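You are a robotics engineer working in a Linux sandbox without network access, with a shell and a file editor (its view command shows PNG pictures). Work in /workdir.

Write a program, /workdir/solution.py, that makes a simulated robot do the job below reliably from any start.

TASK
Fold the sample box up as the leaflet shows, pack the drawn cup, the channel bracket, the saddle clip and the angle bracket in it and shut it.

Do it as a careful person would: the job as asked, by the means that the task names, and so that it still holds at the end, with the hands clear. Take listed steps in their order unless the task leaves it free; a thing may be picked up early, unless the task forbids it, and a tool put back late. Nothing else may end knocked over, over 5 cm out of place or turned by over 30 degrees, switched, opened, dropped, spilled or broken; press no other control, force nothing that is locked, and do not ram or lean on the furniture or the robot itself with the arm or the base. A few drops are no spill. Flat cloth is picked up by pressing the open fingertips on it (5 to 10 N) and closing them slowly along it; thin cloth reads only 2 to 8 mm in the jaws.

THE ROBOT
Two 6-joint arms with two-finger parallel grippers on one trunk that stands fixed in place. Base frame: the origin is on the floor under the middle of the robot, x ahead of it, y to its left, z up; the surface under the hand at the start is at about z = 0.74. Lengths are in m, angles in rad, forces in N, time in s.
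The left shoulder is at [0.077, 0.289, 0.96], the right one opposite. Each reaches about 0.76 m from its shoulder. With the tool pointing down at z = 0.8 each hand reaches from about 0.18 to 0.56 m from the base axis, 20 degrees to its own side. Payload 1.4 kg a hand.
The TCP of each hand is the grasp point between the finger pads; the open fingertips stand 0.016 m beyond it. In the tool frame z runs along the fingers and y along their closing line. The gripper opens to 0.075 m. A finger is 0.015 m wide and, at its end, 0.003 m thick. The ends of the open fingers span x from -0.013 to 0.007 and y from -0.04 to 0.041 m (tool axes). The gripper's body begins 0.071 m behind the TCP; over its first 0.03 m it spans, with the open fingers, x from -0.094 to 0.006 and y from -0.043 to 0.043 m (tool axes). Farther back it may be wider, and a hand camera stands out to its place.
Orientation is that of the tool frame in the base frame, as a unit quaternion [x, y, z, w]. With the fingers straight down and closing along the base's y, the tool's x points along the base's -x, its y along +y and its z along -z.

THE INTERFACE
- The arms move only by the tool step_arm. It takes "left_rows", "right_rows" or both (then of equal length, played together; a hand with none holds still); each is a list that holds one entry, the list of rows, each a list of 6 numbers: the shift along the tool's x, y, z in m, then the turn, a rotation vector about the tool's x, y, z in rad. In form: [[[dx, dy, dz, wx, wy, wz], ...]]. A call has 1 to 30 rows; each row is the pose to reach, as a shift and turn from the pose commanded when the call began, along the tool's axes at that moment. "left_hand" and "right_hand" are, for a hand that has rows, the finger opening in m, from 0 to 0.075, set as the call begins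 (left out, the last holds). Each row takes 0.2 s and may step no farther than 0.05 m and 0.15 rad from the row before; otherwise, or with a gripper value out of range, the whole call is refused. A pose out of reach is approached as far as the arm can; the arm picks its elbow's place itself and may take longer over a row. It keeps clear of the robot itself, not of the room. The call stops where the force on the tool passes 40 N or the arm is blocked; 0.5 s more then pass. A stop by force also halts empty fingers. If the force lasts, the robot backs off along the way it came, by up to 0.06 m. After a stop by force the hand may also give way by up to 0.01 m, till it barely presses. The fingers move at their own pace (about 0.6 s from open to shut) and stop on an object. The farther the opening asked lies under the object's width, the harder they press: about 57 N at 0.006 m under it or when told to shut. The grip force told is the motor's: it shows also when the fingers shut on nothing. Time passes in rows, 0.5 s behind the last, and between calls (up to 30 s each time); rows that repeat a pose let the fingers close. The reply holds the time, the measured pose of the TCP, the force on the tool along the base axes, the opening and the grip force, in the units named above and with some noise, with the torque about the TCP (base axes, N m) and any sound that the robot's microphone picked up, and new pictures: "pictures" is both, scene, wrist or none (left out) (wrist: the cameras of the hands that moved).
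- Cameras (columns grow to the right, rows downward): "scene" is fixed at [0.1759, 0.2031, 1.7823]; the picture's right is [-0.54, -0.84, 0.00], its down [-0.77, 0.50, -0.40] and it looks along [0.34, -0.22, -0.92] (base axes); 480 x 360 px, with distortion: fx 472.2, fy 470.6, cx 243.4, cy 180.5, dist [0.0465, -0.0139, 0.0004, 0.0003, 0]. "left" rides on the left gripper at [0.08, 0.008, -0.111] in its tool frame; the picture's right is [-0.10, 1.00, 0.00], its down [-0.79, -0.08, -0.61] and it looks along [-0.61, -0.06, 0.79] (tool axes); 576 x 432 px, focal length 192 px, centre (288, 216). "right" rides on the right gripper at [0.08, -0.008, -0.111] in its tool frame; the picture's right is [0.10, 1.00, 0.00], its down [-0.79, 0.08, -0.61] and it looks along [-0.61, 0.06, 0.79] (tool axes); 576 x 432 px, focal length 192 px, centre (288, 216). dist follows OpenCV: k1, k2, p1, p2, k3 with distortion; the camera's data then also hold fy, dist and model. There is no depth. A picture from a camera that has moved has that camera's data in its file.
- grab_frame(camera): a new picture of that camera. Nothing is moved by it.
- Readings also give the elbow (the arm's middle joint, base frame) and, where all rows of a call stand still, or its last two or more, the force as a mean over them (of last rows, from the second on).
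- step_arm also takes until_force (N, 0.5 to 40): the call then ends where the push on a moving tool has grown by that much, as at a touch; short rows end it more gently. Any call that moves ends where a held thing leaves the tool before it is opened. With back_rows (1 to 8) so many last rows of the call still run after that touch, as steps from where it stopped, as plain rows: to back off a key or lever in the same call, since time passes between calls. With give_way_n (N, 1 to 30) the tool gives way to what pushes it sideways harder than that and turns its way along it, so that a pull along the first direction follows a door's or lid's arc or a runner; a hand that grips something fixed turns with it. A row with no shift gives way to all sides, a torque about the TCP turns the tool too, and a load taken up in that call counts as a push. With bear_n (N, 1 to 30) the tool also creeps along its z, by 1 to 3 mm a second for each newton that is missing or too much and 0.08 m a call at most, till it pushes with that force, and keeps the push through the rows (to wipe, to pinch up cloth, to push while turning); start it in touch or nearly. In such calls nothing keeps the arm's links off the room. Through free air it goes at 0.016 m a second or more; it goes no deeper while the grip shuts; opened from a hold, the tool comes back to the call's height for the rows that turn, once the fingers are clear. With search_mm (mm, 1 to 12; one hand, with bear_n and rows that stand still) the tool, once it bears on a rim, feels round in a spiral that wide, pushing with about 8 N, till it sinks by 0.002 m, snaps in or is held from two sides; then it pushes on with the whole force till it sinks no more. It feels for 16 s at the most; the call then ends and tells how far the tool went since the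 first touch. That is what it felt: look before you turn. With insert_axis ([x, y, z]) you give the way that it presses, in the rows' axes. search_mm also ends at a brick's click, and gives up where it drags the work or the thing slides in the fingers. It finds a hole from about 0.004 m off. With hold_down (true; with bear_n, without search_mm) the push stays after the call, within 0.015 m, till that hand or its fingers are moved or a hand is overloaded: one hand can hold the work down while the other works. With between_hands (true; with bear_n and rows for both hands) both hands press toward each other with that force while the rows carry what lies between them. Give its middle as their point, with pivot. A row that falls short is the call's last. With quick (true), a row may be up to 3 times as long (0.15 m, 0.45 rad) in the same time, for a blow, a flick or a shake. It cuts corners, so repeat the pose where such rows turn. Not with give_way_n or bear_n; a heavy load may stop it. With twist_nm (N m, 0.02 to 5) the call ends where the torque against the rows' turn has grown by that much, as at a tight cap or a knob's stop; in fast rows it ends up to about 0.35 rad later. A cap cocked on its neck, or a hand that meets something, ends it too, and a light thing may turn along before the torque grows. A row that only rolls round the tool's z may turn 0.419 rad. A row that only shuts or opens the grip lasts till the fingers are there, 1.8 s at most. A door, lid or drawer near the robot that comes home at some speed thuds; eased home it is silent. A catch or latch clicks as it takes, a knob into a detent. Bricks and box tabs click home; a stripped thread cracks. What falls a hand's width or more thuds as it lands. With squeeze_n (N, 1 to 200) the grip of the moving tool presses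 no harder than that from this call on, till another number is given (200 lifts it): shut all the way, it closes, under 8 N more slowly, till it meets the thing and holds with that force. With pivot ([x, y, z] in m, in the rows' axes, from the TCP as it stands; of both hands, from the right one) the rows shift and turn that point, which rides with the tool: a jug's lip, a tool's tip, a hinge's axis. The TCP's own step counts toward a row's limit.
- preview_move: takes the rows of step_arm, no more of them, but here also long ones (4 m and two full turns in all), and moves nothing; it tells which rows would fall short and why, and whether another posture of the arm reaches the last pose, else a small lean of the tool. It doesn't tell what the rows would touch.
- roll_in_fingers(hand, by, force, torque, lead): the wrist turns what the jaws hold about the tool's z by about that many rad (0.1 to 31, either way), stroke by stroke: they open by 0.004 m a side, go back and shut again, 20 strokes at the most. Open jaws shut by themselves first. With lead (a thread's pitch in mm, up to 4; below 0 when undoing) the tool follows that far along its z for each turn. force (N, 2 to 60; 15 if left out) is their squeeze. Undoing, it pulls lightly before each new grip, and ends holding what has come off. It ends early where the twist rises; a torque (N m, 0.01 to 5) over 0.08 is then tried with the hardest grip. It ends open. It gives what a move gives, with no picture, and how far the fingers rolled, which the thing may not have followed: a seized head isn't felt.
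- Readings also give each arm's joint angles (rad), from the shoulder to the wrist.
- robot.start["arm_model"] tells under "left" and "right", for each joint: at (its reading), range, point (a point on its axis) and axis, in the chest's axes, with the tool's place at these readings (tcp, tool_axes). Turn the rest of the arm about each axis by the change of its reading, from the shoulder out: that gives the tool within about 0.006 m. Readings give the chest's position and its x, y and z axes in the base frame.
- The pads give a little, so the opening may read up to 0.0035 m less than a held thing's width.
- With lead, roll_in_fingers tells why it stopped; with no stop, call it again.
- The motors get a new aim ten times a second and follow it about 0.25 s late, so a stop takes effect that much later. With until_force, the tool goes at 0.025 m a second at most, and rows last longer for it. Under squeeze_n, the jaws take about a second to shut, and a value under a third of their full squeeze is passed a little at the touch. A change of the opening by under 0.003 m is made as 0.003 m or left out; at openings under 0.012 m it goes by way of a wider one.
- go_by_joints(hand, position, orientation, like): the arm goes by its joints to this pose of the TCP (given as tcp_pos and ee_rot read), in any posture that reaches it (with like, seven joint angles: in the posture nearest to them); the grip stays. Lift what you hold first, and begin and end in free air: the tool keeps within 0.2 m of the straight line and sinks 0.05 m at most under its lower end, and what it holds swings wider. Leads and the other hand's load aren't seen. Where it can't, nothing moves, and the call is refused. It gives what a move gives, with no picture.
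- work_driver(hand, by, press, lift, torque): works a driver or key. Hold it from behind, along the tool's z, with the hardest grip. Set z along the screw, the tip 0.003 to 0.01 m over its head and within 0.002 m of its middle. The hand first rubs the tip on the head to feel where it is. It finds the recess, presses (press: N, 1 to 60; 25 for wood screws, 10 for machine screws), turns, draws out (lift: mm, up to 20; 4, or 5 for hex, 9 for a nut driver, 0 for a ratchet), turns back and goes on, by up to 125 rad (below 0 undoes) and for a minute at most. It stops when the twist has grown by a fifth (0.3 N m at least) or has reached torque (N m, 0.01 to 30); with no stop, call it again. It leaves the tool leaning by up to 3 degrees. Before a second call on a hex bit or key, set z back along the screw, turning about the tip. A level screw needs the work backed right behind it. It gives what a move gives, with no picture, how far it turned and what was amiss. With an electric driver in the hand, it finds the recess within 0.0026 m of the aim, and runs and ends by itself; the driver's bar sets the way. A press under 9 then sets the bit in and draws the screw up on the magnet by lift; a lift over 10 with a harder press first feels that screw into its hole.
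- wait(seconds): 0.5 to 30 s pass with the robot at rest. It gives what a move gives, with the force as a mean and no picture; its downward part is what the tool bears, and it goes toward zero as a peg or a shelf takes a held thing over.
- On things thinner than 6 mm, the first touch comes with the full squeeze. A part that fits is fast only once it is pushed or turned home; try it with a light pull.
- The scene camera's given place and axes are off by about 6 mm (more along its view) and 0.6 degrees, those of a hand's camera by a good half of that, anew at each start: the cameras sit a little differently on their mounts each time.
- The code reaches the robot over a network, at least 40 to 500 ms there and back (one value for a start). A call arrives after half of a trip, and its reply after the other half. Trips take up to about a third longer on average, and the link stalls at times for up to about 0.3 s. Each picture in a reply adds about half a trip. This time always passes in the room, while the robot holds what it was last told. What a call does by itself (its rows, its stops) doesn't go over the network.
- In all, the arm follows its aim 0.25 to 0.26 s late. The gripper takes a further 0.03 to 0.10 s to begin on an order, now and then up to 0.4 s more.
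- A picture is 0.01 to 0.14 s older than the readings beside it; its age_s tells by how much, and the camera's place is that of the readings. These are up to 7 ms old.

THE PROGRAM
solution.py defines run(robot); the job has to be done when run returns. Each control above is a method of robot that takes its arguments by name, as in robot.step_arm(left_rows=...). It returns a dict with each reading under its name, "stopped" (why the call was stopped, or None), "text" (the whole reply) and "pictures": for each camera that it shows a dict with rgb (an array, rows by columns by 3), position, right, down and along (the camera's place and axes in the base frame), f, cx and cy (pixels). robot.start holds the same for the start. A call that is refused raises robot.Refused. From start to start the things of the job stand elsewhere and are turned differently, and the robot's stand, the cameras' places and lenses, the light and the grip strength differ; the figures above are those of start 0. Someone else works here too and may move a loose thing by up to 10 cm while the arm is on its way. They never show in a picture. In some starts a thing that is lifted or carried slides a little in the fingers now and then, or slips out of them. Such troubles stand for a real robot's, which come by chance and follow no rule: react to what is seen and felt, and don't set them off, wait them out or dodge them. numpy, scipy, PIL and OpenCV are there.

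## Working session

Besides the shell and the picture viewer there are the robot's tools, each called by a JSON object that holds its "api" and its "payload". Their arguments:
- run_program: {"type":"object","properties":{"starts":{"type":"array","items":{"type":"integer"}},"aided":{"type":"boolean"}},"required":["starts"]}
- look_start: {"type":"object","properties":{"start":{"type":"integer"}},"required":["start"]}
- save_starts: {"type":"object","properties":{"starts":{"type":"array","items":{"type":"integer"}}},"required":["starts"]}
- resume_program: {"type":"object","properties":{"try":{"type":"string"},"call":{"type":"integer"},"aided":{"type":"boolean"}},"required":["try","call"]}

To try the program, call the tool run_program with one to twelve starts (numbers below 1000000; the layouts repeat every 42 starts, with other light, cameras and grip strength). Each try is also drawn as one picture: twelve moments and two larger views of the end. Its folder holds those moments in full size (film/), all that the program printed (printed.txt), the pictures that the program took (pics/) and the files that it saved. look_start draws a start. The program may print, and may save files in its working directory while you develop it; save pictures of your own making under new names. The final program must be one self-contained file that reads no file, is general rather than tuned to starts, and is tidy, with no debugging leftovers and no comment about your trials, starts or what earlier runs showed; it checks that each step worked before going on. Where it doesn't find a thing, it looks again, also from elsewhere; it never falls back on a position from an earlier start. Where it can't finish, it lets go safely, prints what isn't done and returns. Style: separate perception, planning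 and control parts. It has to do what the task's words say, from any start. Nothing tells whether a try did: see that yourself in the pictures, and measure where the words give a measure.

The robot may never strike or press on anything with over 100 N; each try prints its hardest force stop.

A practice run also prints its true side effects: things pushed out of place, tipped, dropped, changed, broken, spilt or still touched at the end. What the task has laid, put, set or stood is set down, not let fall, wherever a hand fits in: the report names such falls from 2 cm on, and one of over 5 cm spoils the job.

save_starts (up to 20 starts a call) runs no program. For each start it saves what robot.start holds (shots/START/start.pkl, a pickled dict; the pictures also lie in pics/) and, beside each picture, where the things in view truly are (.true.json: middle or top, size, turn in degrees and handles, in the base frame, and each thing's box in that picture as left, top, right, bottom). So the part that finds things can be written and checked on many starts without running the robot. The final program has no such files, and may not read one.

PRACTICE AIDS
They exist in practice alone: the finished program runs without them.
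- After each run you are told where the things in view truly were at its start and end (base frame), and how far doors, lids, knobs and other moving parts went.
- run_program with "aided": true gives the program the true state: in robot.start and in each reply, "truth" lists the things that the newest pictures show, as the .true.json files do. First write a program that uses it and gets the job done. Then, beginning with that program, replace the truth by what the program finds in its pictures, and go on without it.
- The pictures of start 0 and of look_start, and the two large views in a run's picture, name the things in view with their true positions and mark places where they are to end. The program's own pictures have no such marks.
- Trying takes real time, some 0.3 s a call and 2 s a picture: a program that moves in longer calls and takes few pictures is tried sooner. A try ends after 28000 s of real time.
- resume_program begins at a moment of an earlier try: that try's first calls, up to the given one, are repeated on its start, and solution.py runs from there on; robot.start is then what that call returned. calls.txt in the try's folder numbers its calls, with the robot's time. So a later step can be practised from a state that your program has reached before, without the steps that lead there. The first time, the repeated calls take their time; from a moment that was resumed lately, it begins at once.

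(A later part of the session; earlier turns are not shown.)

```bash
cd /workdir; cat src/s2b_parts.py src/s3_view.py src/s4_boxfit.py
```

```text
# ======================================================================================== models: parts

class Shape:
    """A sheet-metal part as it stands, in mm: flat plates (corner, side, side), holes (x, y, radius) in its foot, and its grips.

    A grip is (x, y, angle of the closing line, width). The part looks the same after each turn by period.
    """

    def __init__(self, plates, holes, grips, period, rims=None):
        self.plates, self.period = np.array(plates, float) / 1000, period
        self.grips = [(np.array([x, y, 0]) / 1000, rad(angle), width / 1000) for x, y, angle, width in grips]
        lines = []
        for corner, u, v in self.plates:
            lines += [(corner, u), (corner + v, u)] + ([] if rims else [(corner, v), (corner + u, v)])
        points = {}
        for start, line in lines:
            count = max(1, round(np.linalg.norm(line) / 0.005))
            for share in (np.arange(count) + 0.5) / count:
                points[tuple(np.round(start + share * line, 5))] = unit(line)
        self.corners = np.array([corner + a * u + b * v for corner, u, v in self.plates for a in (0, 1) for b in (0, 1)])
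        self.holes = np.array([(x, y, 2, radius) for x, y, radius in holes]).reshape(-1, 4) / 1000
        self.edge, self.along = np.array(list(points)), np.array(list(points.values()))

    def in_sight(self, points, eye):
        """Which points, given like the eye in the part's own axes, no plate hides."""
        seen, sight = np.ones(len(points), bool), eye - points
        for corner, u, v in self.plates:
            normal = unit(np.cross(u, v))
            share = (corner - points) @ normal / (sight @ normal + 1e-12)
            hit = points + share[:, None] * sight - corner
            a, b = hit @ u / (u @ u), hit @ v / (v @ v)
            seen &= ~((share * np.linalg.norm(sight, axis=1) > 0.002) & (abs(a - 0.5) < 0.5) & (abs(b - 0.5) < 0.5))
        return seen


def bent_strip(width, *profile):
    """The plates of a strip along y that is bent to the profile (x, z), ..."""
    return [((x0, -width / 2, z0), (x1 - x0, 0, z1 - z0), (0, width, 0)) for (x0, z0), (x1, z1) in zip(profile, profile[1:])]


def round_wall(radius, height, count=24):
    ring = [radius * heading(a) for a in np.linspace(0, 2 * np.pi, count + 1)]
    return [(a + UP, b - a, (height - 1) * UP) for a, b in zip(ring, ring[1:])]


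PART_HEIGHT = 0.018
SHAPES = {
    'drawn cup': Shape(round_wall(19.3, 18), [], [(0, 0, angle, 40) for angle in range(0, 180, 15)], 0.1, rims=True),
    'channel bracket': Shape(bent_strip(46, (-14.2, 18), (-14.2, 1), (14.2, 1), (14.2, 18)), [(0, -12, 2.7), (0, 12, 2.7)],
                             [(0, 0, 0, 30), (14, 0, 90, 46), (-14, 0, 90, 46)], np.pi),
    'saddle clip': Shape(bent_strip(24, (-26, 1), (-11.6, 1), (-11.6, 17.5), (11.6, 17.5), (11.6, 1), (26, 1)), [(-19, 0, 2.7), (19, 0, 2.7)],
                         [(0, 0, 0, 24), (0, 0, 90, 24)], np.pi),
    'angle bracket': Shape(bent_strip(32, (-17.2, 18), (-17.2, 1), (18, 1)), [(4, 0, 4)], [(-17, 0, 0, 2), (-17, 0, 90, 32)], 2 * np.pi)}


class Part:
    """Where a part stands: the middle of its foot, and its yaw. match tells how well the pictures bore that out."""

    def __init__(self, name, middle, yaw, match=1.0):
        self.name, self.shape, self.middle, self.yaw, self.match = name, SHAPES[name], np.array(middle, float), yaw, match

    def to_room(self, points):
        return self.middle + points @ rz(self.yaw).T

    def balls(self):
        """Small spheres along its edges."""
        return np.c_[self.to_room(self.shape.edge[::2]), np.full(len(self.shape.edge[::2]), 0.002)]


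# ======================================================================================== perception: pictures

CARD_TINT = np.array([0.69, 0.03])


def tints(rgb):
    """How red against blue, and how green, each pixel is, whatever its brightness."""
    r, g, b = np.moveaxis(np.log(rgb + 8), -1, 0)
    return r - b, g - (r + b) / 2


def table_tint(pictures):
    """A camera's colour cast: the common bluish tint that has the card's tint at its known distance."""
    rgb = np.vstack([cv2.blur(picture, (3, 3))[::2, ::2].reshape(-1, 3) for picture in pictures]).astype(np.float32)
    red, green = tints(rgb[rgb.max(1) > 70])
    counts, reds, greens = np.histogram2d(red, green, (170, 30), ((-0.7, 1.0), (-0.1, 0.2)))
    counts = cv2.GaussianBlur(counts, (0, 0), 3, sigmaY=2) ** 0.5
    di, dj = np.round(CARD_TINT * 100).astype(int)
    score = counts[:62, :-dj] * (counts[di:di + 62, dj:] + 0.1)
    i, j = np.unravel_index(score.argmax(), score.shape)
    return np.array([reds[i], greens[j]]) + 0.005


def ramp(x, low, high):
    return np.clip((x - low) / (high - low), 0, 1)


def pick(image, pixels, beyond=0.0):
    """The image's values at pixel places that have any shape."""
    grid = np.clip(pixels, -9, 9999).astype(np.float32).reshape(-1, max(1, pixels.shape[-2]), 2)
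    if not grid.size:
        return np.zeros(pixels.shape[:-1] + image.shape[2:])
    values = cv2.remap(image, grid, None, cv2.INTER_LINEAR, borderValue=(beyond,) * 4)
    return values.reshape(pixels.shape[:-1] + image.shape[2:])


class View:
    """A picture with its camera's pose (eye, R) and with what each pixel seems to show."""

    def __init__(self, camera, shot, tint, joints=None, drift=None):
        self.camera, self.joints, self.drift, self.wobble = camera, joints, drift, np.zeros(6)
        self.told = np.array(shot['position'], float), np.column_stack([shot['right'], shot['down'], shot['along']])
        self.eye, self.R = self.told
        self.focal, self.centre = np.array([shot['f'], shot.get('fy', shot['f'])]), np.array([shot['cx'], shot['cy']]) - 0.5
        self.rgb = shot['rgb']
        if shot.get('dist') is not None:
            matrix = np.vstack([np.c_[np.diag(self.focal), self.centre], (0, 0, 1)])
            self.rgb = cv2.undistort(self.rgb, matrix, np.array(shot['dist'], float))
        rgb = cv2.GaussianBlur(self.rgb.astype(np.float32), (0, 0), 0.7)
        red, green = tints(cv2.GaussianBlur(rgb, (0, 0), 0.7))
        self.hue = ((red - tint[0]) / CARD_TINT[0]).astype(np.float32)
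        plain = ramp(abs(green - tint[1] - CARD_TINT[1] * self.hue), 0.13, 0.07)
        self.bright = rgb.mean(2)
        self.card = (ramp(self.hue, 0.62, 0.8) * plain * ramp(self.bright, 12, 24)).astype(np.float32)
        self.table = (ramp(self.hue, 0.3, 0.15) * plain * ramp(self.bright, 25, 45)).astype(np.float32)
        not_card = rgb[..., 2] + 8 - (rgb[..., 0] + 8) * np.exp(-tint[0] - CARD_TINT[0])
        self.layers = np.dstack([self.card, self.table, not_card, np.log(self.bright + 8)]).astype(np.float32)
        self.free, self.edge_ways = np.ones_like(self.card), None

    def mask(self, balls):
        """Marks the pixels in which the robot, given as spheres, is in the way."""
        rows, columns = self.card.shape
        rays = self.rays(np.dstack(np.meshgrid(np.arange(1.5, columns, 4), np.arange(1.5, rows, 4))))
        to_ball = balls[:, :3] - self.eye
        cosine = np.sqrt(np.maximum(1 - ((balls[:, 3] + 0.004) / np.linalg.norm(to_ball, axis=1)) ** 2, 0))
        hidden = (rays @ (to_ball / np.linalg.norm(to_ball, axis=1)[:, None]).T > cosine).any(2)
        hidden = cv2.resize(hidden.astype(np.uint8), (columns, rows), interpolation=cv2.INTER_NEAREST)
        surely_work = cv2.erode(((self.card + self.table > 0.8) & (self.bright > 50)).astype(np.uint8), np.ones((7, 7)))
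        self.free = ((hidden == 0) | (surely_work == 1)).astype(np.float32)

    def rays(self, pixels):
        flat = (pixels - self.centre) / self.focal
        rays = np.concatenate([flat, np.ones_like(flat[..., :1])], -1) @ self.R.T
        return rays / np.linalg.norm(rays, axis=-1, keepdims=True)

    def project(self, places):
        seen = (places - self.eye) @ self.R
        depth = seen[..., 2:]
        return np.where(depth > 0.02, self.centre + self.focal * seen[..., :2] / np.maximum(depth, 0.02), -999)

    def pixel_slope(self, places, normals):
        """How fast each place's pixel moves along its normal in the picture when the place moves in the room."""
        seen = (places - self.eye) @ self.R
        scaled = normals * self.focal / seen[:, 2:]
        return np.c_[scaled, -(scaled * seen[:, :2]).sum(1) / seen[:, 2]] @ self.R.T


class Calibration:
    """How the true arms and cameras differ from their readings: joint offsets, flex under weight, play, and camera mounts."""
    PARTS = {'left': slice(0, 12), 'right': slice(12, 24), 'scene': slice(24, 30), 'flex': slice(30, 36)}
    FLEX = np.array([0.0, 0.0011, 0.0034, 0.007, 0.012, 0.0])
    PLAY = np.array([0.0024, 0.0, 0.0, 0.0, 0.0, 0.0])
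    SPREAD = np.r_[([0.03] * 6 + [0.003] * 3 + [0.005] * 3) * 2, [0.008] * 3, [0.01] * 3, 1e-6, 0.0006, 0.001, 0.004, 0.006, 0.001]

    def __init__(self):
        self.values = np.zeros(36)

    def joint_error(self, hand, q, drift):
        """True angles less read ones; drift tells, from -1 to 1, which way each joint last moved."""
        flex = (self.FLEX + self.values[self.PARTS['flex']]) * Posture(hand, q).weight_torque()
        return self.values[self.PARTS[hand]][:6] + flex - self.PLAY * drift

    def place(self, view):
        """Puts the view's camera where it truly was. Returns how it shifts and turns with the values, and with the view's own wobble."""
        eye, R = view.told
        part = self.PARTS[view.camera]
        own, slope = self.values[part], np.zeros((6, 36))
        if view.camera == 'scene':
            wobble_slope = np.eye(6) * 0.3
            own = own + wobble_slope @ view.wobble
            view.eye, view.R = eye + own[:3], rotation(own[3:]) @ R
            slope[:, part] = np.eye(6)
            return slope, wobble_slope
        read = Posture(view.camera, view.joints)
        true = Posture(view.camera, view.joints + self.joint_error(view.camera, view.joints, view.drift) + view.wobble)
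        view.eye = true.p + true.R @ (read.R.T @ (eye - read.p) + own[6:9])
        view.R = true.R @ rotation(own[9:]) @ read.R.T @ R
        jacobian = true.jacobian(view.eye)
        slope[:, part] = np.c_[jacobian, np.kron(np.eye(2), true.R)]
        slope[:, self.PARTS['flex']] = jacobian * read.weight_torque()
        return slope, jacobian


# ======================================================================================== perception: box

class BoxEdges:
    """The box's outline as a view should show it, each point with the best edge that the picture has within reach (pixels)."""

    def __init__(self, view, box, reach, panels=None):
        turns, shifts = box.frames
        keep = np.arange(len(EDGE_PANEL)) if panels is None else np.flatnonzero(panels[EDGE_PANEL])
        turn = turns[EDGE_PANEL[keep]]
        middle = np.einsum('nij,nj->ni', turn, EDGE_PLACE[keep]) + shifts[EDGE_PANEL[keep]]
        shown = pick(view.free, view.project(middle)) > 0.99
        keep, turn, middle = keep[shown], turn[shown], middle[shown]
        outward, sight = np.einsum('nij,nj->ni', turn, EDGE_OUTWARD[keep]), view.eye - middle
        distance = np.linalg.norm(sight, axis=1)
        rim_shown = (sight * outward).sum(1) > 0
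        lift = turn[:, :, 2] * (np.sign((sight * turn[:, :, 2]).sum(1)) * np.where(rim_shown, -CARD, CARD) / 2)[:, None]
        place, along = middle + lift, np.cross(turn[:, :, 2], outward)
        across = np.cross(along, sight)
        across *= (np.sign((across * (lift + 0.01 * outward)).sum(1)) / np.linalg.norm(across, axis=1))[:, None]
        probes = np.vstack([place + offset * across for offset in (-0.0006, 0.0015, 0.005)])
        depth, which = (a.reshape(3, -1) for a in box.first_hit(view.eye, probes - view.eye))
        on_table = (which[1:] < 0).all(0)
        seen = (which[0] == EDGE_PANEL[keep]) & ((depth[1] - 1) * distance > 0.008) & (on_table | (which[1:] >= 0).all(0))
        dark_rim = EDGE_CUT[keep] & ((sight * outward).sum(1) > 0.3 * distance)

        self.place, self.panel, self.on_table = place[seen], EDGE_PANEL[keep][seen], on_table[seen]
        self.pixel = view.project(self.place)
        tangent = view.project(self.place + 0.001 * along[seen]) - self.pixel
        length = np.linalg.norm(tangent, axis=1) + 1e-9
        tangent /= length[:, None]
        self.normal = tangent[:, ::-1] * (1, -1)
        self.normal *= np.sign(((view.project(self.place + 0.001 * across[seen]) - self.pixel) * self.normal).sum(1))[:, None]
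        self.offset, self.strength, known = self.search(view, tangent, dark_rim[seen], int(reach))
        self.weight = np.minimum(length, 1) * known * np.where(self.on_table, 1, 0.6)

    def search(self, view, tangent, dark_rim, reach):
        steps = np.arange(-reach - 6, reach + 7)
        line = self.pixel[:, None] + self.normal[:, None] * steps[:, None]
        card, table, not_card, light = np.moveaxis(sum(pick(view.layers, line + k * tangent[:, None]) for k in (-2, 0, 2)) / 3, -1, 0)
        free = pick(view.free, line)

        def at(values, shift):
            return values[:, 6 + shift:values.shape[1] - 6 + shift]

        card_within = np.maximum(at(card, -2), at(card, -5)) * (1 - at(table, -3))
        silhouette = (at(not_card, 1) - at(not_card, -1)) / (0.5 * np.maximum(at(not_card, 3), 0) + 12) * card_within * (1 - at(card, 3))
        step = at(light, 1) - at(light, -1)
        shading = np.where(dark_rim[:, None], step / 0.3, abs(step) / 0.15) * at(card, 3) * (1 - at(table, -2))
        strength = np.maximum(np.where(self.on_table[:, None], silhouette, shading), 0) * at(free, 3) * at(free, -3)
        best = (strength * np.exp(-0.5 * (steps[6:-6] / reach) ** 2))[:, 1:-1].argmax(1) + 1
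        before, peak, after = (strength[np.arange(len(best)), best + k] for k in (-1, 0, 1))
        offset = best - reach + np.clip(0.5 * (before - after) / np.minimum(before - 2 * peak + after, -1e-6), -1, 1)
        return offset, np.minimum(peak, 1), free[:, reach + 3:reach + 10].min(1) > 0.99

    def agreement(self, blur):
        return ramp(self.strength, 0.15, 0.6) * np.exp(-0.5 * (self.offset / blur) ** 2)


def box_score(views, box, panels=None, blur=3.0):
    """Grows with each outline point that the pictures bear out and falls with each that they do not."""
    edges = [BoxEdges(view, box, 2 * blur + 1, panels) for view in views]
    return sum(e.weight @ (e.agreement(blur) - 0.4) for e in edges)


def box_quality(views, box, panels=None):
    """The share of the outline in sight that the pictures bear out, and how much of it is in sight."""
    edges = [BoxEdges(view, box, 4, panels) for view in views]
    amount = sum(e.weight.sum() for e in edges)
    return sum(e.weight @ e.agreement(1.8) for e in edges) / (amount + 1), amount


def search_box(views, box, radius, yaws):
    """The place within radius, and the yaw, at which most of the box's card falls on card in the pictures."""
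    cell = 0.004
    faces = (box.faces() - box.middle) @ rz(box.yaw)
    levels = np.round(faces[:, 2] / 0.02).astype(int)
    span, reach = int(np.hypot(*faces[:, :2].T).max() / cell) + 2, int(radius / cell)
    offsets = np.arange(-span - reach, span + reach + 1) * cell
    grid = box.middle + np.stack([*np.meshgrid(offsets, offsets, indexing='ij'), np.zeros((len(offsets),) * 2)], -1)
    maps = {level: sum(pick((2 * view.card - 1) * view.free * ramp(view.bright + 40 * view.card, 30, 50), view.project(grid + 0.02 * level * UP))
                       for view in views).astype(np.float32) for level in np.unique(levels)}
    best = (-np.inf, box)
    for yaw in yaws:
        cells = np.round((faces @ rz(yaw).T)[:, :2] / cell).astype(int) + span
        score = 0
        for level, evidence in maps.items():
            stamp = np.zeros((2 * span + 1,) * 2, np.float32)
            np.add.at(stamp, tuple(cells[levels == level].T), 1)
            score = score + cv2.matchTemplate(evidence, cv2.blur(stamp, (3, 3)), cv2.TM_CCORR)
        if score.max() > best[0]:
            shift = (np.array(np.unravel_index(score.argmax(), score.shape)) - reach) * cell
            best = (score.max(), box.changed(box.middle[:2] + shift, yaw))
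    return best[1]


def search_folds(views, box, ranges):
    """Tries all combinations of the given folds and keeps the one that fits best. ranges: {panels that fold alike: angles}."""
    panels = CARRIED[[NUMBER[name] for names in ranges for name in names]].any(0)
    tries = [box.changed(folds={name: angle for names, angle in zip(ranges, angles) for name in names}) for angles in itertools.product(*ranges.values())]
    return max(tries, key=lambda guess: box_score(views, guess, panels))


def fit_box(views, box, calibration, reaches, shift=0.005, folds=None, wobble=0.004, panels=None, calibrate=False):
    """Least squares on the outline for the box's pose and folds, each view's wobble and, if asked, the calibration.

    shift (m), folds ({panel: degrees}) and wobble (rad) tell how far each is expected to be off.
    """
    names = [panel.name for panel in PANELS]
    spread = np.r_[shift, shift, shift / 0.15, [rad((folds or {}).get(name, 1.0 if box.folds[name] else 0.3)) for name in names],
                   Calibration.SPREAD * (1 if calibrate else 1e-4), np.full(6 * len(views), wobble)]
    first = 3 + len(names)
    change = np.r_[np.zeros(first), calibration.values * calibrate, np.concatenate([view.wobble for view in views])]
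    for reach in reaches:
        turns, shifts = box.frames
        axes = np.array([turn @ panel.axis for panel, turn in zip(PANELS, turns)]) * box.mirror
        pivots = np.array([turn @ panel.pivot for panel, turn in zip(PANELS, turns)]) + shifts
        blocks = []
        for i, view in enumerate(views):
            by_calibration, by_wobble = calibration.place(view)
            edges = BoxEdges(view, box, reach, panels)
            good = (edges.strength > 0.25) & (edges.weight > 0)
            place = edges.place[good]
            slope = view.pixel_slope(place, edges.normal[good])
            by_camera = -np.c_[slope, np.cross(place - view.eye, slope)]
            by_folds = (np.cross(axes, place[:, None] - pivots) * slope[:, None]).sum(2) * CARRIED.T[edges.panel[good]]
            rows = np.c_[slope[:, :2], np.cross(place - box.middle, slope)[:, 2], by_folds, by_camera @ by_calibration, by_camera @ by_wobble]
            columns = np.r_[:first + 36, first + 36 + 6 * i + np.arange(6)]
            blocks.append((rows, columns, edges.offset[good], (edges.weight * edges.strength)[good]))
        step = np.zeros(len(spread))
        for scale in np.array([0.6, 0.4, 0.25, 0.2]) * reach:
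            normal, right = np.diag(spread ** -2), -change / spread ** 2
            for rows, columns, offset, weight in blocks:
                weighted = rows.T * (weight / (1 + ((offset - rows @ step[columns]) / scale) ** 2) / max(1.0, scale) ** 2)
                normal[np.ix_(columns, columns)] += weighted @ rows
                right[columns] += weighted @ offset
            step = np.linalg.solve(normal, right)
        change += step
        box = box.changed(box.middle[:2] + step[:2], box.yaw + step[2],
                          {name: box.folds[name] + np.degrees(turn) for name, turn in zip(names, step[3:first]) if box.folds[name] or name in (folds or {})})
        calibration.values += step[first:first + 36] * calibrate
        for view, wobbled in zip(views, step[first + 36:].reshape(-1, 6)):
            view.wobble = view.wobble + wobbled
            calibration.place(view)
    return box


def track_box(views, box, calibration, searches):
    """Follows the box from where it was last seen: its pose by the panels that stayed, then the folds that are searched for, then all."""
    loose = {name: 6.0 for ranges in searches for names in ranges for name in names}
    for view in views:
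        view.wobble = np.zeros(6)
    box = fit_box(views, box, calibration, (10, 6, 4), wobble=0.002, panels=~CARRIED[[NUMBER[name] for name in loose]].any(0))
    for ranges in searches:
        box = search_folds(views, box, ranges)
    return fit_box(views, box, calibration, (5, 3, 3), shift=0.003, folds={**{name: 3.0 for name in NUMBER if box.folds[name]}, **loose}, wobble=0.003)
```

```bash
cd /workdir; cat src/s5_partfind.py src/s6_eyes.py; cat dev/off.py; cat dev/dry2.py
```

```text
# ======================================================================================== perception: table and parts

CELL = 0.004
SQUARE = np.array([(i, j, 0) for i in (-1, 0, 1) for j in (-1, 0, 1)])
GRID = np.stack([*np.meshgrid(np.arange(0.1, 1.0, CELL), np.arange(-0.8, 0.8, CELL), indexing='ij'), np.full((225, 400), TABLE)], -1)


def disc(radius):
    size = 2 * int(radius / CELL) + 1
    return cv2.getStructuringElement(cv2.MORPH_ELLIPSE, (size, size))


def from_above(views, layer, height=0.0):
    """A layer of the views, laid on the table's grid and averaged with the sharper views first; and how sharply each cell is seen."""
    total, weights = 0.0, 1e-6
    for view in views:
        pixels, sight = view.project(GRID + height * UP), view.eye - GRID
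        distance = np.linalg.norm(sight, axis=2)
        weight = pick(view.free, pixels) * np.minimum((view.focal[0] * CELL / distance) ** 2 * (sight[..., 2] / distance) ** 2, 6)
        total, weights = total + weight * pick(layer(view), pixels), weights + weight
    return (total / weights).astype(np.float32), weights


def best_border(distance, evidence):
    """The distance beyond which the evidence sums highest, and that sum."""
    bins = np.arange(-1, 1, CELL)
    beyond = np.cumsum(np.histogram(distance, bins, weights=evidence)[0][::-1])[::-1]
    return bins[beyond.argmax()], beyond.max()


class Table:
    """The table's near and side edges, and spheres that cover what stands tall on it."""

    def __init__(self, views, box):
        blue, sharpness = from_above(views, lambda view: view.table)
        top = np.minimum(blue + from_above(views, lambda view: view.card)[0], 1)
        evidence = (2 * top - 1) * (sharpness > 0.1)
        ahead = (GRID[..., 0] < 0.55) & (abs(GRID[..., 1]) < 0.5)
        borders = {yaw: best_border(GRID[ahead] @ heading(yaw), evidence[ahead]) for yaw in rad(np.arange(-25, 25, 0.5))}
        yaw = max(borders, key=lambda yaw: borders[yaw][1])
        self.normals = np.array([heading(yaw + turn) for turn in (0, np.pi / 2, -np.pi / 2)])
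        strip = abs(GRID @ self.normals[0] - borders[yaw][0] - 0.15) < 0.15
        self.limits = np.array([borders[yaw][0]] + [best_border(GRID[strip] @ normal, evidence[strip])[0] for normal in self.normals[1:]])

        blank = box.first_hit(UP * 9, (GRID - UP * 9).reshape(-1, 3))[1].reshape(blue.shape) >= 0
        covered = (blue < 0.5) & (sharpness > 0.1) & (self.inset(GRID) > 0.02) & ~blank
        covered &= cv2.dilate(cv2.erode(covered.astype(np.uint8), disc(0.04)), disc(0.07)) == 1
        tops = (GRID + np.minimum(1.3 * CELL * np.cumsum(covered, 0), 0.22)[..., None] * UP)[::4, ::6][covered[::4, ::6]]
        self.tall = np.c_[np.vstack([tops, (2, 0, 0)]), np.full(len(tops) + 1, 0.01)]
        self.open = (cv2.dilate(covered.astype(np.uint8), disc(0.01)) == 0) & (self.inset(GRID) > 0.016) & (GRID[..., 0] < 0.88)

    def inset(self, places):
        """How far places lie within the table's edges."""
        return (places @ self.normals.T - self.limits).min(-1)


def metal(view):
    """How much each pixel differs from table and card: by its colour, or by its brightness against its surroundings."""
    light = view.layers[..., 3]
    around = cv2.medianBlur((light * 40).astype(np.uint8), 41) / 40
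    return np.maximum(ramp(view.hue, 0.1, 0.3), ramp(abs(light - around), 0.2, 0.4)).astype(np.float32) * (1 - view.card)


def likely_places(views, table, near=None, radius=0.0):
    """Places on the table at which something small stands out, the clearest first."""
    strange, sharpness = from_above(views, metal, PART_HEIGHT / 3)
    known = ((sharpness > 0.15) & table.open).astype(np.float32)
    inner, outer = (cv2.blur(strange * known, (size, size)) / (cv2.blur(known, (size, size)) + 0.05) for size in (9, 25))
    score = cv2.GaussianBlur(inner - 1.2 * outer, (0, 0), 1) * known * cv2.erode(table.open.astype(np.uint8), disc(0.008))
    if near is not None:
        score *= np.linalg.norm((GRID - near)[..., :2], axis=2) < radius
    peaks = (score > 0.12) & (score == cv2.dilate(score, disc(0.024)))
    return list(GRID[peaks][np.argsort(-score[peaks])][:10])


def edge_ways(view):
    """For each pixel how clearly an edge runs there, as the doubled angle of its normal; then the brightness."""
    light = view.layers[..., 3]
    gx, gy = (cv2.Sobel(light, cv2.CV_32F, *order, scale=0.125) for order in ((1, 0), (0, 1)))
    xx, yy, xy = (cv2.GaussianBlur(product, (0, 0), 0.8) for product in (gx * gx, gy * gy, gx * gy))
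    energy = xx + yy + max(0.0006, 3 * float(np.median((xx + yy)[view.table + view.card > 0.5])))
    return np.dstack([(xx - yy) / energy * view.free, 2 * xy / energy * view.free, light])


def part_scores(views, shape, places, yaw):
    """How well a shape at this yaw fits the views at each of some places that lie close together, from 0 to 1."""
    turn, total, count = rz(yaw), 0.0, 1e-6
    for view in views:
        eye = (view.eye - places.mean(0)) @ turn
        seen = shape.in_sight(shape.edge, eye)
        points = places[:, None] + shape.edge[seen] @ turn.T
        middle = points[len(points) // 2]
        tangent = view.project(middle + 0.001 * shape.along[seen] @ turn.T) - view.project(middle)
        weight, double = np.minimum(np.linalg.norm(tangent, axis=1), 1.2), 2 * np.arctan2(tangent[:, 1], tangent[:, 0])
        ways = pick(view.edge_ways, view.project(points))
        total = total - (ways[..., 0] * np.cos(double) + ways[..., 1] * np.sin(double)) @ weight
        count += weight.sum()
        for hole in shape.holes[shape.in_sight(shape.holes[:, :3], eye)]:
            ring = turn @ hole[:3] + np.array([np.zeros(3)] + [heading(a) * (hole[3] + 0.0025) for a in np.arange(6) * np.pi / 3])
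            light = pick(view.edge_ways, view.project(places[:, None] + ring))[..., 2]
            total = total + 8 * weight.mean() * ramp(np.median(light[:, 1:], axis=1) - light[:, 0], 0.1, 0.5)
            count += 8 * weight.mean()
    return total / count


def match_part(views, name, place):
    """The pose near a place in which the named part fits the sharpest views best."""
    def sharpness(view):
        sight = view.eye - place
        return pick(view.free, view.project(place + SQUARE * 0.025)).mean() ** 3 * view.focal[0] * sight[2] / (sight @ sight)

    views = sorted(views, key=sharpness)[-3:]
    views = [view for view in views if sharpness(view) >= 0.5 * sharpness(views[-1])]
    for view in views:
        if view.edge_ways is None:
            view.edge_ways = edge_ways(view)
    part, yaws = Part(name, place, 0, 0), np.arange(0, SHAPES[name].period, rad(7.5))
    for step, count in ((0.0018, 8), (0.0007, 3)):
        places = part.middle + step * np.array([(i, j, 0) for i in range(-count, count + 1) for j in range(-count, count + 1)])
        scores = np.array([part_scores(views, part.shape, places, yaw) for yaw in yaws])
        i, j = np.unravel_index(scores.argmax(), scores.shape)
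        part = Part(name, places[j], yaws[i], scores[i, j])
        yaws = part.yaw + rad(np.arange(-4.5, 5, 1.5))
    return part


def find_parts(views, names, places, least=0.4):
    """Shares out the places among the named parts, the best fit first."""
    found = {}
    for part in sorted((match_part(views, name, place) for name in names for place in places), key=lambda part: -part.match):
        apart = all(np.linalg.norm(part.middle - other.middle) > 0.024 for other in found.values())
        if part.match > least and apart and part.name not in found:
            found[part.name] = part
    return found


# ======================================================================================== perception: taking pictures

class Eyes:
    """Takes pictures and gives them as views, placed by the calibration and with the robot masked out."""

    def __init__(self, rig):
        self.rig = rig
        self.samples = {camera: [shot['rgb']] for camera, shot in rig.reading['pictures'].items()}
        self.tints = {}

    def view(self, camera):
        shot = self.rig.call('grab_frame', camera=camera)['pictures'][camera]
        if camera in self.samples:
            self.samples[camera].append(shot['rgb'])
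            self.tints[camera] = table_tint(self.samples[camera])
            if len(self.samples[camera]) > 3:
                del self.samples[camera]
        arms = self.rig.arms
        view = View(camera, shot, self.tints[camera], *((arms[camera].joints, arms[camera].drift) if camera in arms else ()))
        self.rig.calibration.place(view)
        view.mask(np.vstack([arm.balls()[:-len(CAMERA_BALLS) if hand == camera else None] for hand, arm in arms.items()]))
        return view


def register(view, box, calibration):
    """Finds the wobble with which a view from a badly known camera shows the flat blank where it lies. Tells whether it fits."""
    seen = search_box([view], box, 0.08, box.yaw + rad(np.arange(-12, 13, 3)))
    turn = box.yaw - seen.yaw
    shift = box.middle + rz(turn) @ (view.eye - seen.middle) - view.eye
    by_wobble = calibration.place(view)[1] * np.array([1, 1, 1, 0.2, 0.2, 0.2])[:, None]
    view.wobble = np.linalg.solve(by_wobble.T @ by_wobble + 1e-4 * np.eye(6), by_wobble.T @ np.r_[shift, 0, 0, 0.2 * turn])
    fit_box([view], box, calibration, (20, 14, 9, 5, 3, 3), shift=1e-4, wobble=0.04)
    quality, amount = box_quality([view], box)
    return quality > 0.7 and amount > 40


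import glob,pickle,time,os,sys
for f in sorted(glob.glob('/workdir/src/s[0-8]*.py')): exec(open(f).read())
np.set_printoptions(precision=2,suppress=True,linewidth=190)
class Run:
    def __init__(s,name):
        s.dir=sorted(glob.glob(f'/workdir/runs/{name}*'))[-1]; s.log,s.dump=pickle.load(open(s.dir+'/log.pkl','rb'))
        s.files={c:sorted(glob.glob(f'{s.dir}/pics/*_{c}.png'),key=lambda f:int(os.path.basename(f).split('_')[0])) for c in ('scene','left','right')}
        s.first={c:int(os.path.basename(f[0]).startswith('000')) if f else 0 for c,f in s.files.items()}
    def truth(s,n=None):
        T={}
        for _,_,r in s.log[:n]:
            for t in r.get('truth') or []: T[t['name']]=t
        return T
    def view(s,cam,i,cal=None):
        n,q,tint,balls,*dr=s.dump['views'][cam,i]; shot=dict(s.log[n-1][2]['pictures'][cam]); shot['rgb']=cv2.imread(s.files[cam][i-1+s.first[cam]])[...,::-1].copy()
        v=View(cam,shot,tint,q,dr[0] if dr else np.zeros(6)); v.index=i; v.n=n
        if cal: cal.place(v)
        v.mask(np.vstack([b[:-6 if h==cam else None] for h,b in balls.items()])); return v
def mkbox(d): return Box(d['middle'],d['yaw'],d['mirror'],d['folds'])
def mkcal(d): c=Calibration(); c.values=d['values'].copy(); return c
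def tile(ims,n,path='/workdir/tmp/a.png'):
    h=max(i.shape[0] for i in ims);w=max(i.shape[1] for i in ims)
    W=np.zeros((h*((len(ims)+n-1)//n),w*n,3),np.uint8)
    for k,i in enumerate(ims): W[h*(k//n):h*(k//n)+i.shape[0],w*(k%n):w*(k%n)+i.shape[1]]=i
    cv2.imwrite(path,W[...,::-1])
def overlay(v,box,sc=1.5):
    im=cv2.resize(v.rgb,None,fx=sc,fy=sc,interpolation=cv2.INTER_CUBIC); im=(im*(0.6+0.4*cv2.resize(v.free,im.shape[1::-1]))[...,None]).astype('uint8'); e=BoxEdges(v,box,4)
    for (x,y),a,w in zip((e.pixel+.5)*sc,e.agreement(1.8),e.weight):
        if w>0: cv2.circle(im,(int(x),int(y)),1,(0,255,0) if a>0.5 else (255,0,0),-1)
    return im
"""dry run of the job with perfect kinematics and scripted card"""
import glob,pickle,sys,time,traceback
for f in sorted(glob.glob('/workdir/src/s*.py')): exec(open(f).read())
np.set_printoptions(precision=2,suppress=True,linewidth=190)
L=pickle.load(open('/workdir/tmp/layouts.pkl','rb'))
Calibration.FLEX*=0; Calibration.PLAY*=0; JOINT_LAG*=0; JOINT_STIFFNESS*=1e4
class Stub:
    class Refused(Exception): pass
    def __init__(s,st): s.start=dict(st,pictures={}); s.r=dict(s.start,stopped=None); s.t=0; s.calls=0; s.looks=0; s.width=0
    def step_arm(s,**k):
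        s.calls+=1
        for h in SIDE:
            if h+'_rows' in k:
                d=np.array(k[h+'_rows'][0][-1]); p=np.array(s.r[h+'_tcp_pos']); R=Rotation.from_quat(s.r[h+'_ee_rot']).as_matrix(); p,R=p+R@d[:3],R@rotation(d[3:]); n=len(k[h+'_rows'][0])
                s.r[h+'_tcp_pos'],s.r[h+'_ee_rot'],s.r[h+'_joint angles']=p,Rotation.from_matrix(R).as_quat(),np.insert(joints_for(h,p,R)[0],2,0)
            if h+'_hand' in k: s.r[h+'_finger_gap']=max(k[h+'_hand'],s.width) if k[h+'_hand']!=0.02 or k.get('squeeze_n') is None else s.r[h+'_finger_gap']-0.007
        s.t+=0.2*n+0.7; return dict(s.r)
    def wait(s,seconds): s.t+=seconds; return dict(s.r)
    def go_by_joints(s,**k): return dict(s.r)
LABEL=['']; WORST={}
def worst(key,v):
    k=(LABEL[0],key); WORST[k]=min(WORST.get(k,9),v)
_aim=Arm.aim
def aim(s,p,R,F):
    worst('slack',s.slack(p,R)); out=_aim(s,p,R,F); b=Posture(s.hand,s.q_goal).balls(s.opening)
    worst('arms',balls_apart(b,Posture(s.other.hand,s.other.q_goal).balls(s.other.opening))); worst('trunk',trunk_gap(b))
    if J.room.table is not None:
        worst('tall',balls_apart(b,J.room.table.tall))
        if LABEL[0].endswith('travel'): worst('room',J.room.gap_to(b))
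    return out
Arm.aim=aim
def setf(**k): J.room.box=J.box.changed(folds={n.replace('_',' '):v for n,v in k.items()})
CUR=['']
def script(name,after=None,obj=None):
    f=getattr(obj,name) if obj else globals()[name]
    def g(*a,**k):
        old=LABEL[0]; LABEL[0]=STEP[0]+':'+CUR[0]+':'+name; r=f(*a,**k); LABEL[0]=old
        if after: after(*a)
        return r
    setattr(obj,name,g) if obj else globals().__setitem__(name,g)
STEP=['']
_fu=Job.fold_up
def fu(s,arm,name,*a): CUR[0]=name; _fu(s,arm,name,*a); CUR[0]=''
Job.fold_up=fu
script('stroke',lambda *a:setf(**{CUR[0]:14}) if CUR[0] else setf(inner=12))
script('push_over',lambda *a:setf(**{CUR[0]:{'flap':69}.get(CUR[0],100 if 'wing' in CUR[0] else 88)}))
script('turn_ear',lambda a,b,n:setf(**{n:88}))
script('begin',lambda *a:setf(front=15,rim=8,inner=8),FrontLift); script('crease_rim',lambda *a:setf(front=52,rim=40,inner=8),FrontLift)
script('roll_over',lambda *a:setf(front=89,rim=76,inner=103)); script('press_rim',lambda *a:setattr(J.rig,'clicks',9))
script('ease_back',lambda *a:setf(back=45,lid=10))
for n in ('drag','lift_by_wing','sweep','straddle','tuck_in','set_down'): script(n)
script('travel',None,Job); script('hold',None,Job)
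_take=take
def take(g): J.rig.robot.width=g.width; CARR.append(f"{g.part.name[:3]}{g.arm.hand[0]}{np.degrees(np.arccos(-g.axes[2,2])):.0f}/{np.degrees(wrap(g.part.yaw-J.room.parts[g.part.name].yaw)):.0f}"); r=_take(g); J.rig.robot.width=0; return r
script('take')
def look(s,arm,*a): s.rig.robot.looks+=1
Job.look=look; Eyes.view=lambda s,c:setattr(s.rig.robot,'looks',s.rig.robot.looks+1); Job.note_parts=lambda s,v,near=None:set(s.room.parts)
def dry(s,only=None,verbose=False):
    global J,CARR
    l=L[s]; WORST.clear(); CARR=[]; J=Job(Stub(l['start'])); t0=time.time()
    def survey():
        J.rest(*sorted(J.arms,key=lambda arm:-SIDE[arm.hand]*arm.goal[0][1])); J.room.box=Box(*l['box']); t=Table.__new__(Table); t.__dict__=l['table']; J.room.table=t
        J.room.parts={n:Part(n,[*c[:2],TABLE],rad(y)) for n,(c,y) in l['parts'].items()}
    J.survey=survey
    for title,step in J.steps()[:only]:
        STEP[0]=title.split()[-1]
        try: step()
        except Trouble as e: print('  TROUBLE',title,e); break
    r=J.rig.robot; print(s,f"edge {J.room.table.limits[0]:.2f} t{r.t:.0f} calls {r.calls} looks {r.looks} cpu {time.time()-t0:.0f}",*CARR)
    lim=dict(slack=0.0,arms=0.025,trunk=0.01,tall=0.01,room=0.0)
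    bad=[f"{k[0]} {k[1]} {v:.3f}" for k,v in WORST.items() if v<lim[k[1]]]
    if bad: print('    ','; '.join(bad))
if __name__=='__main__':
    only=int(sys.argv[1])
    for s in (map(int,sys.argv[2:]) if sys.argv[2:] else range(42)): dry(s,only)
```

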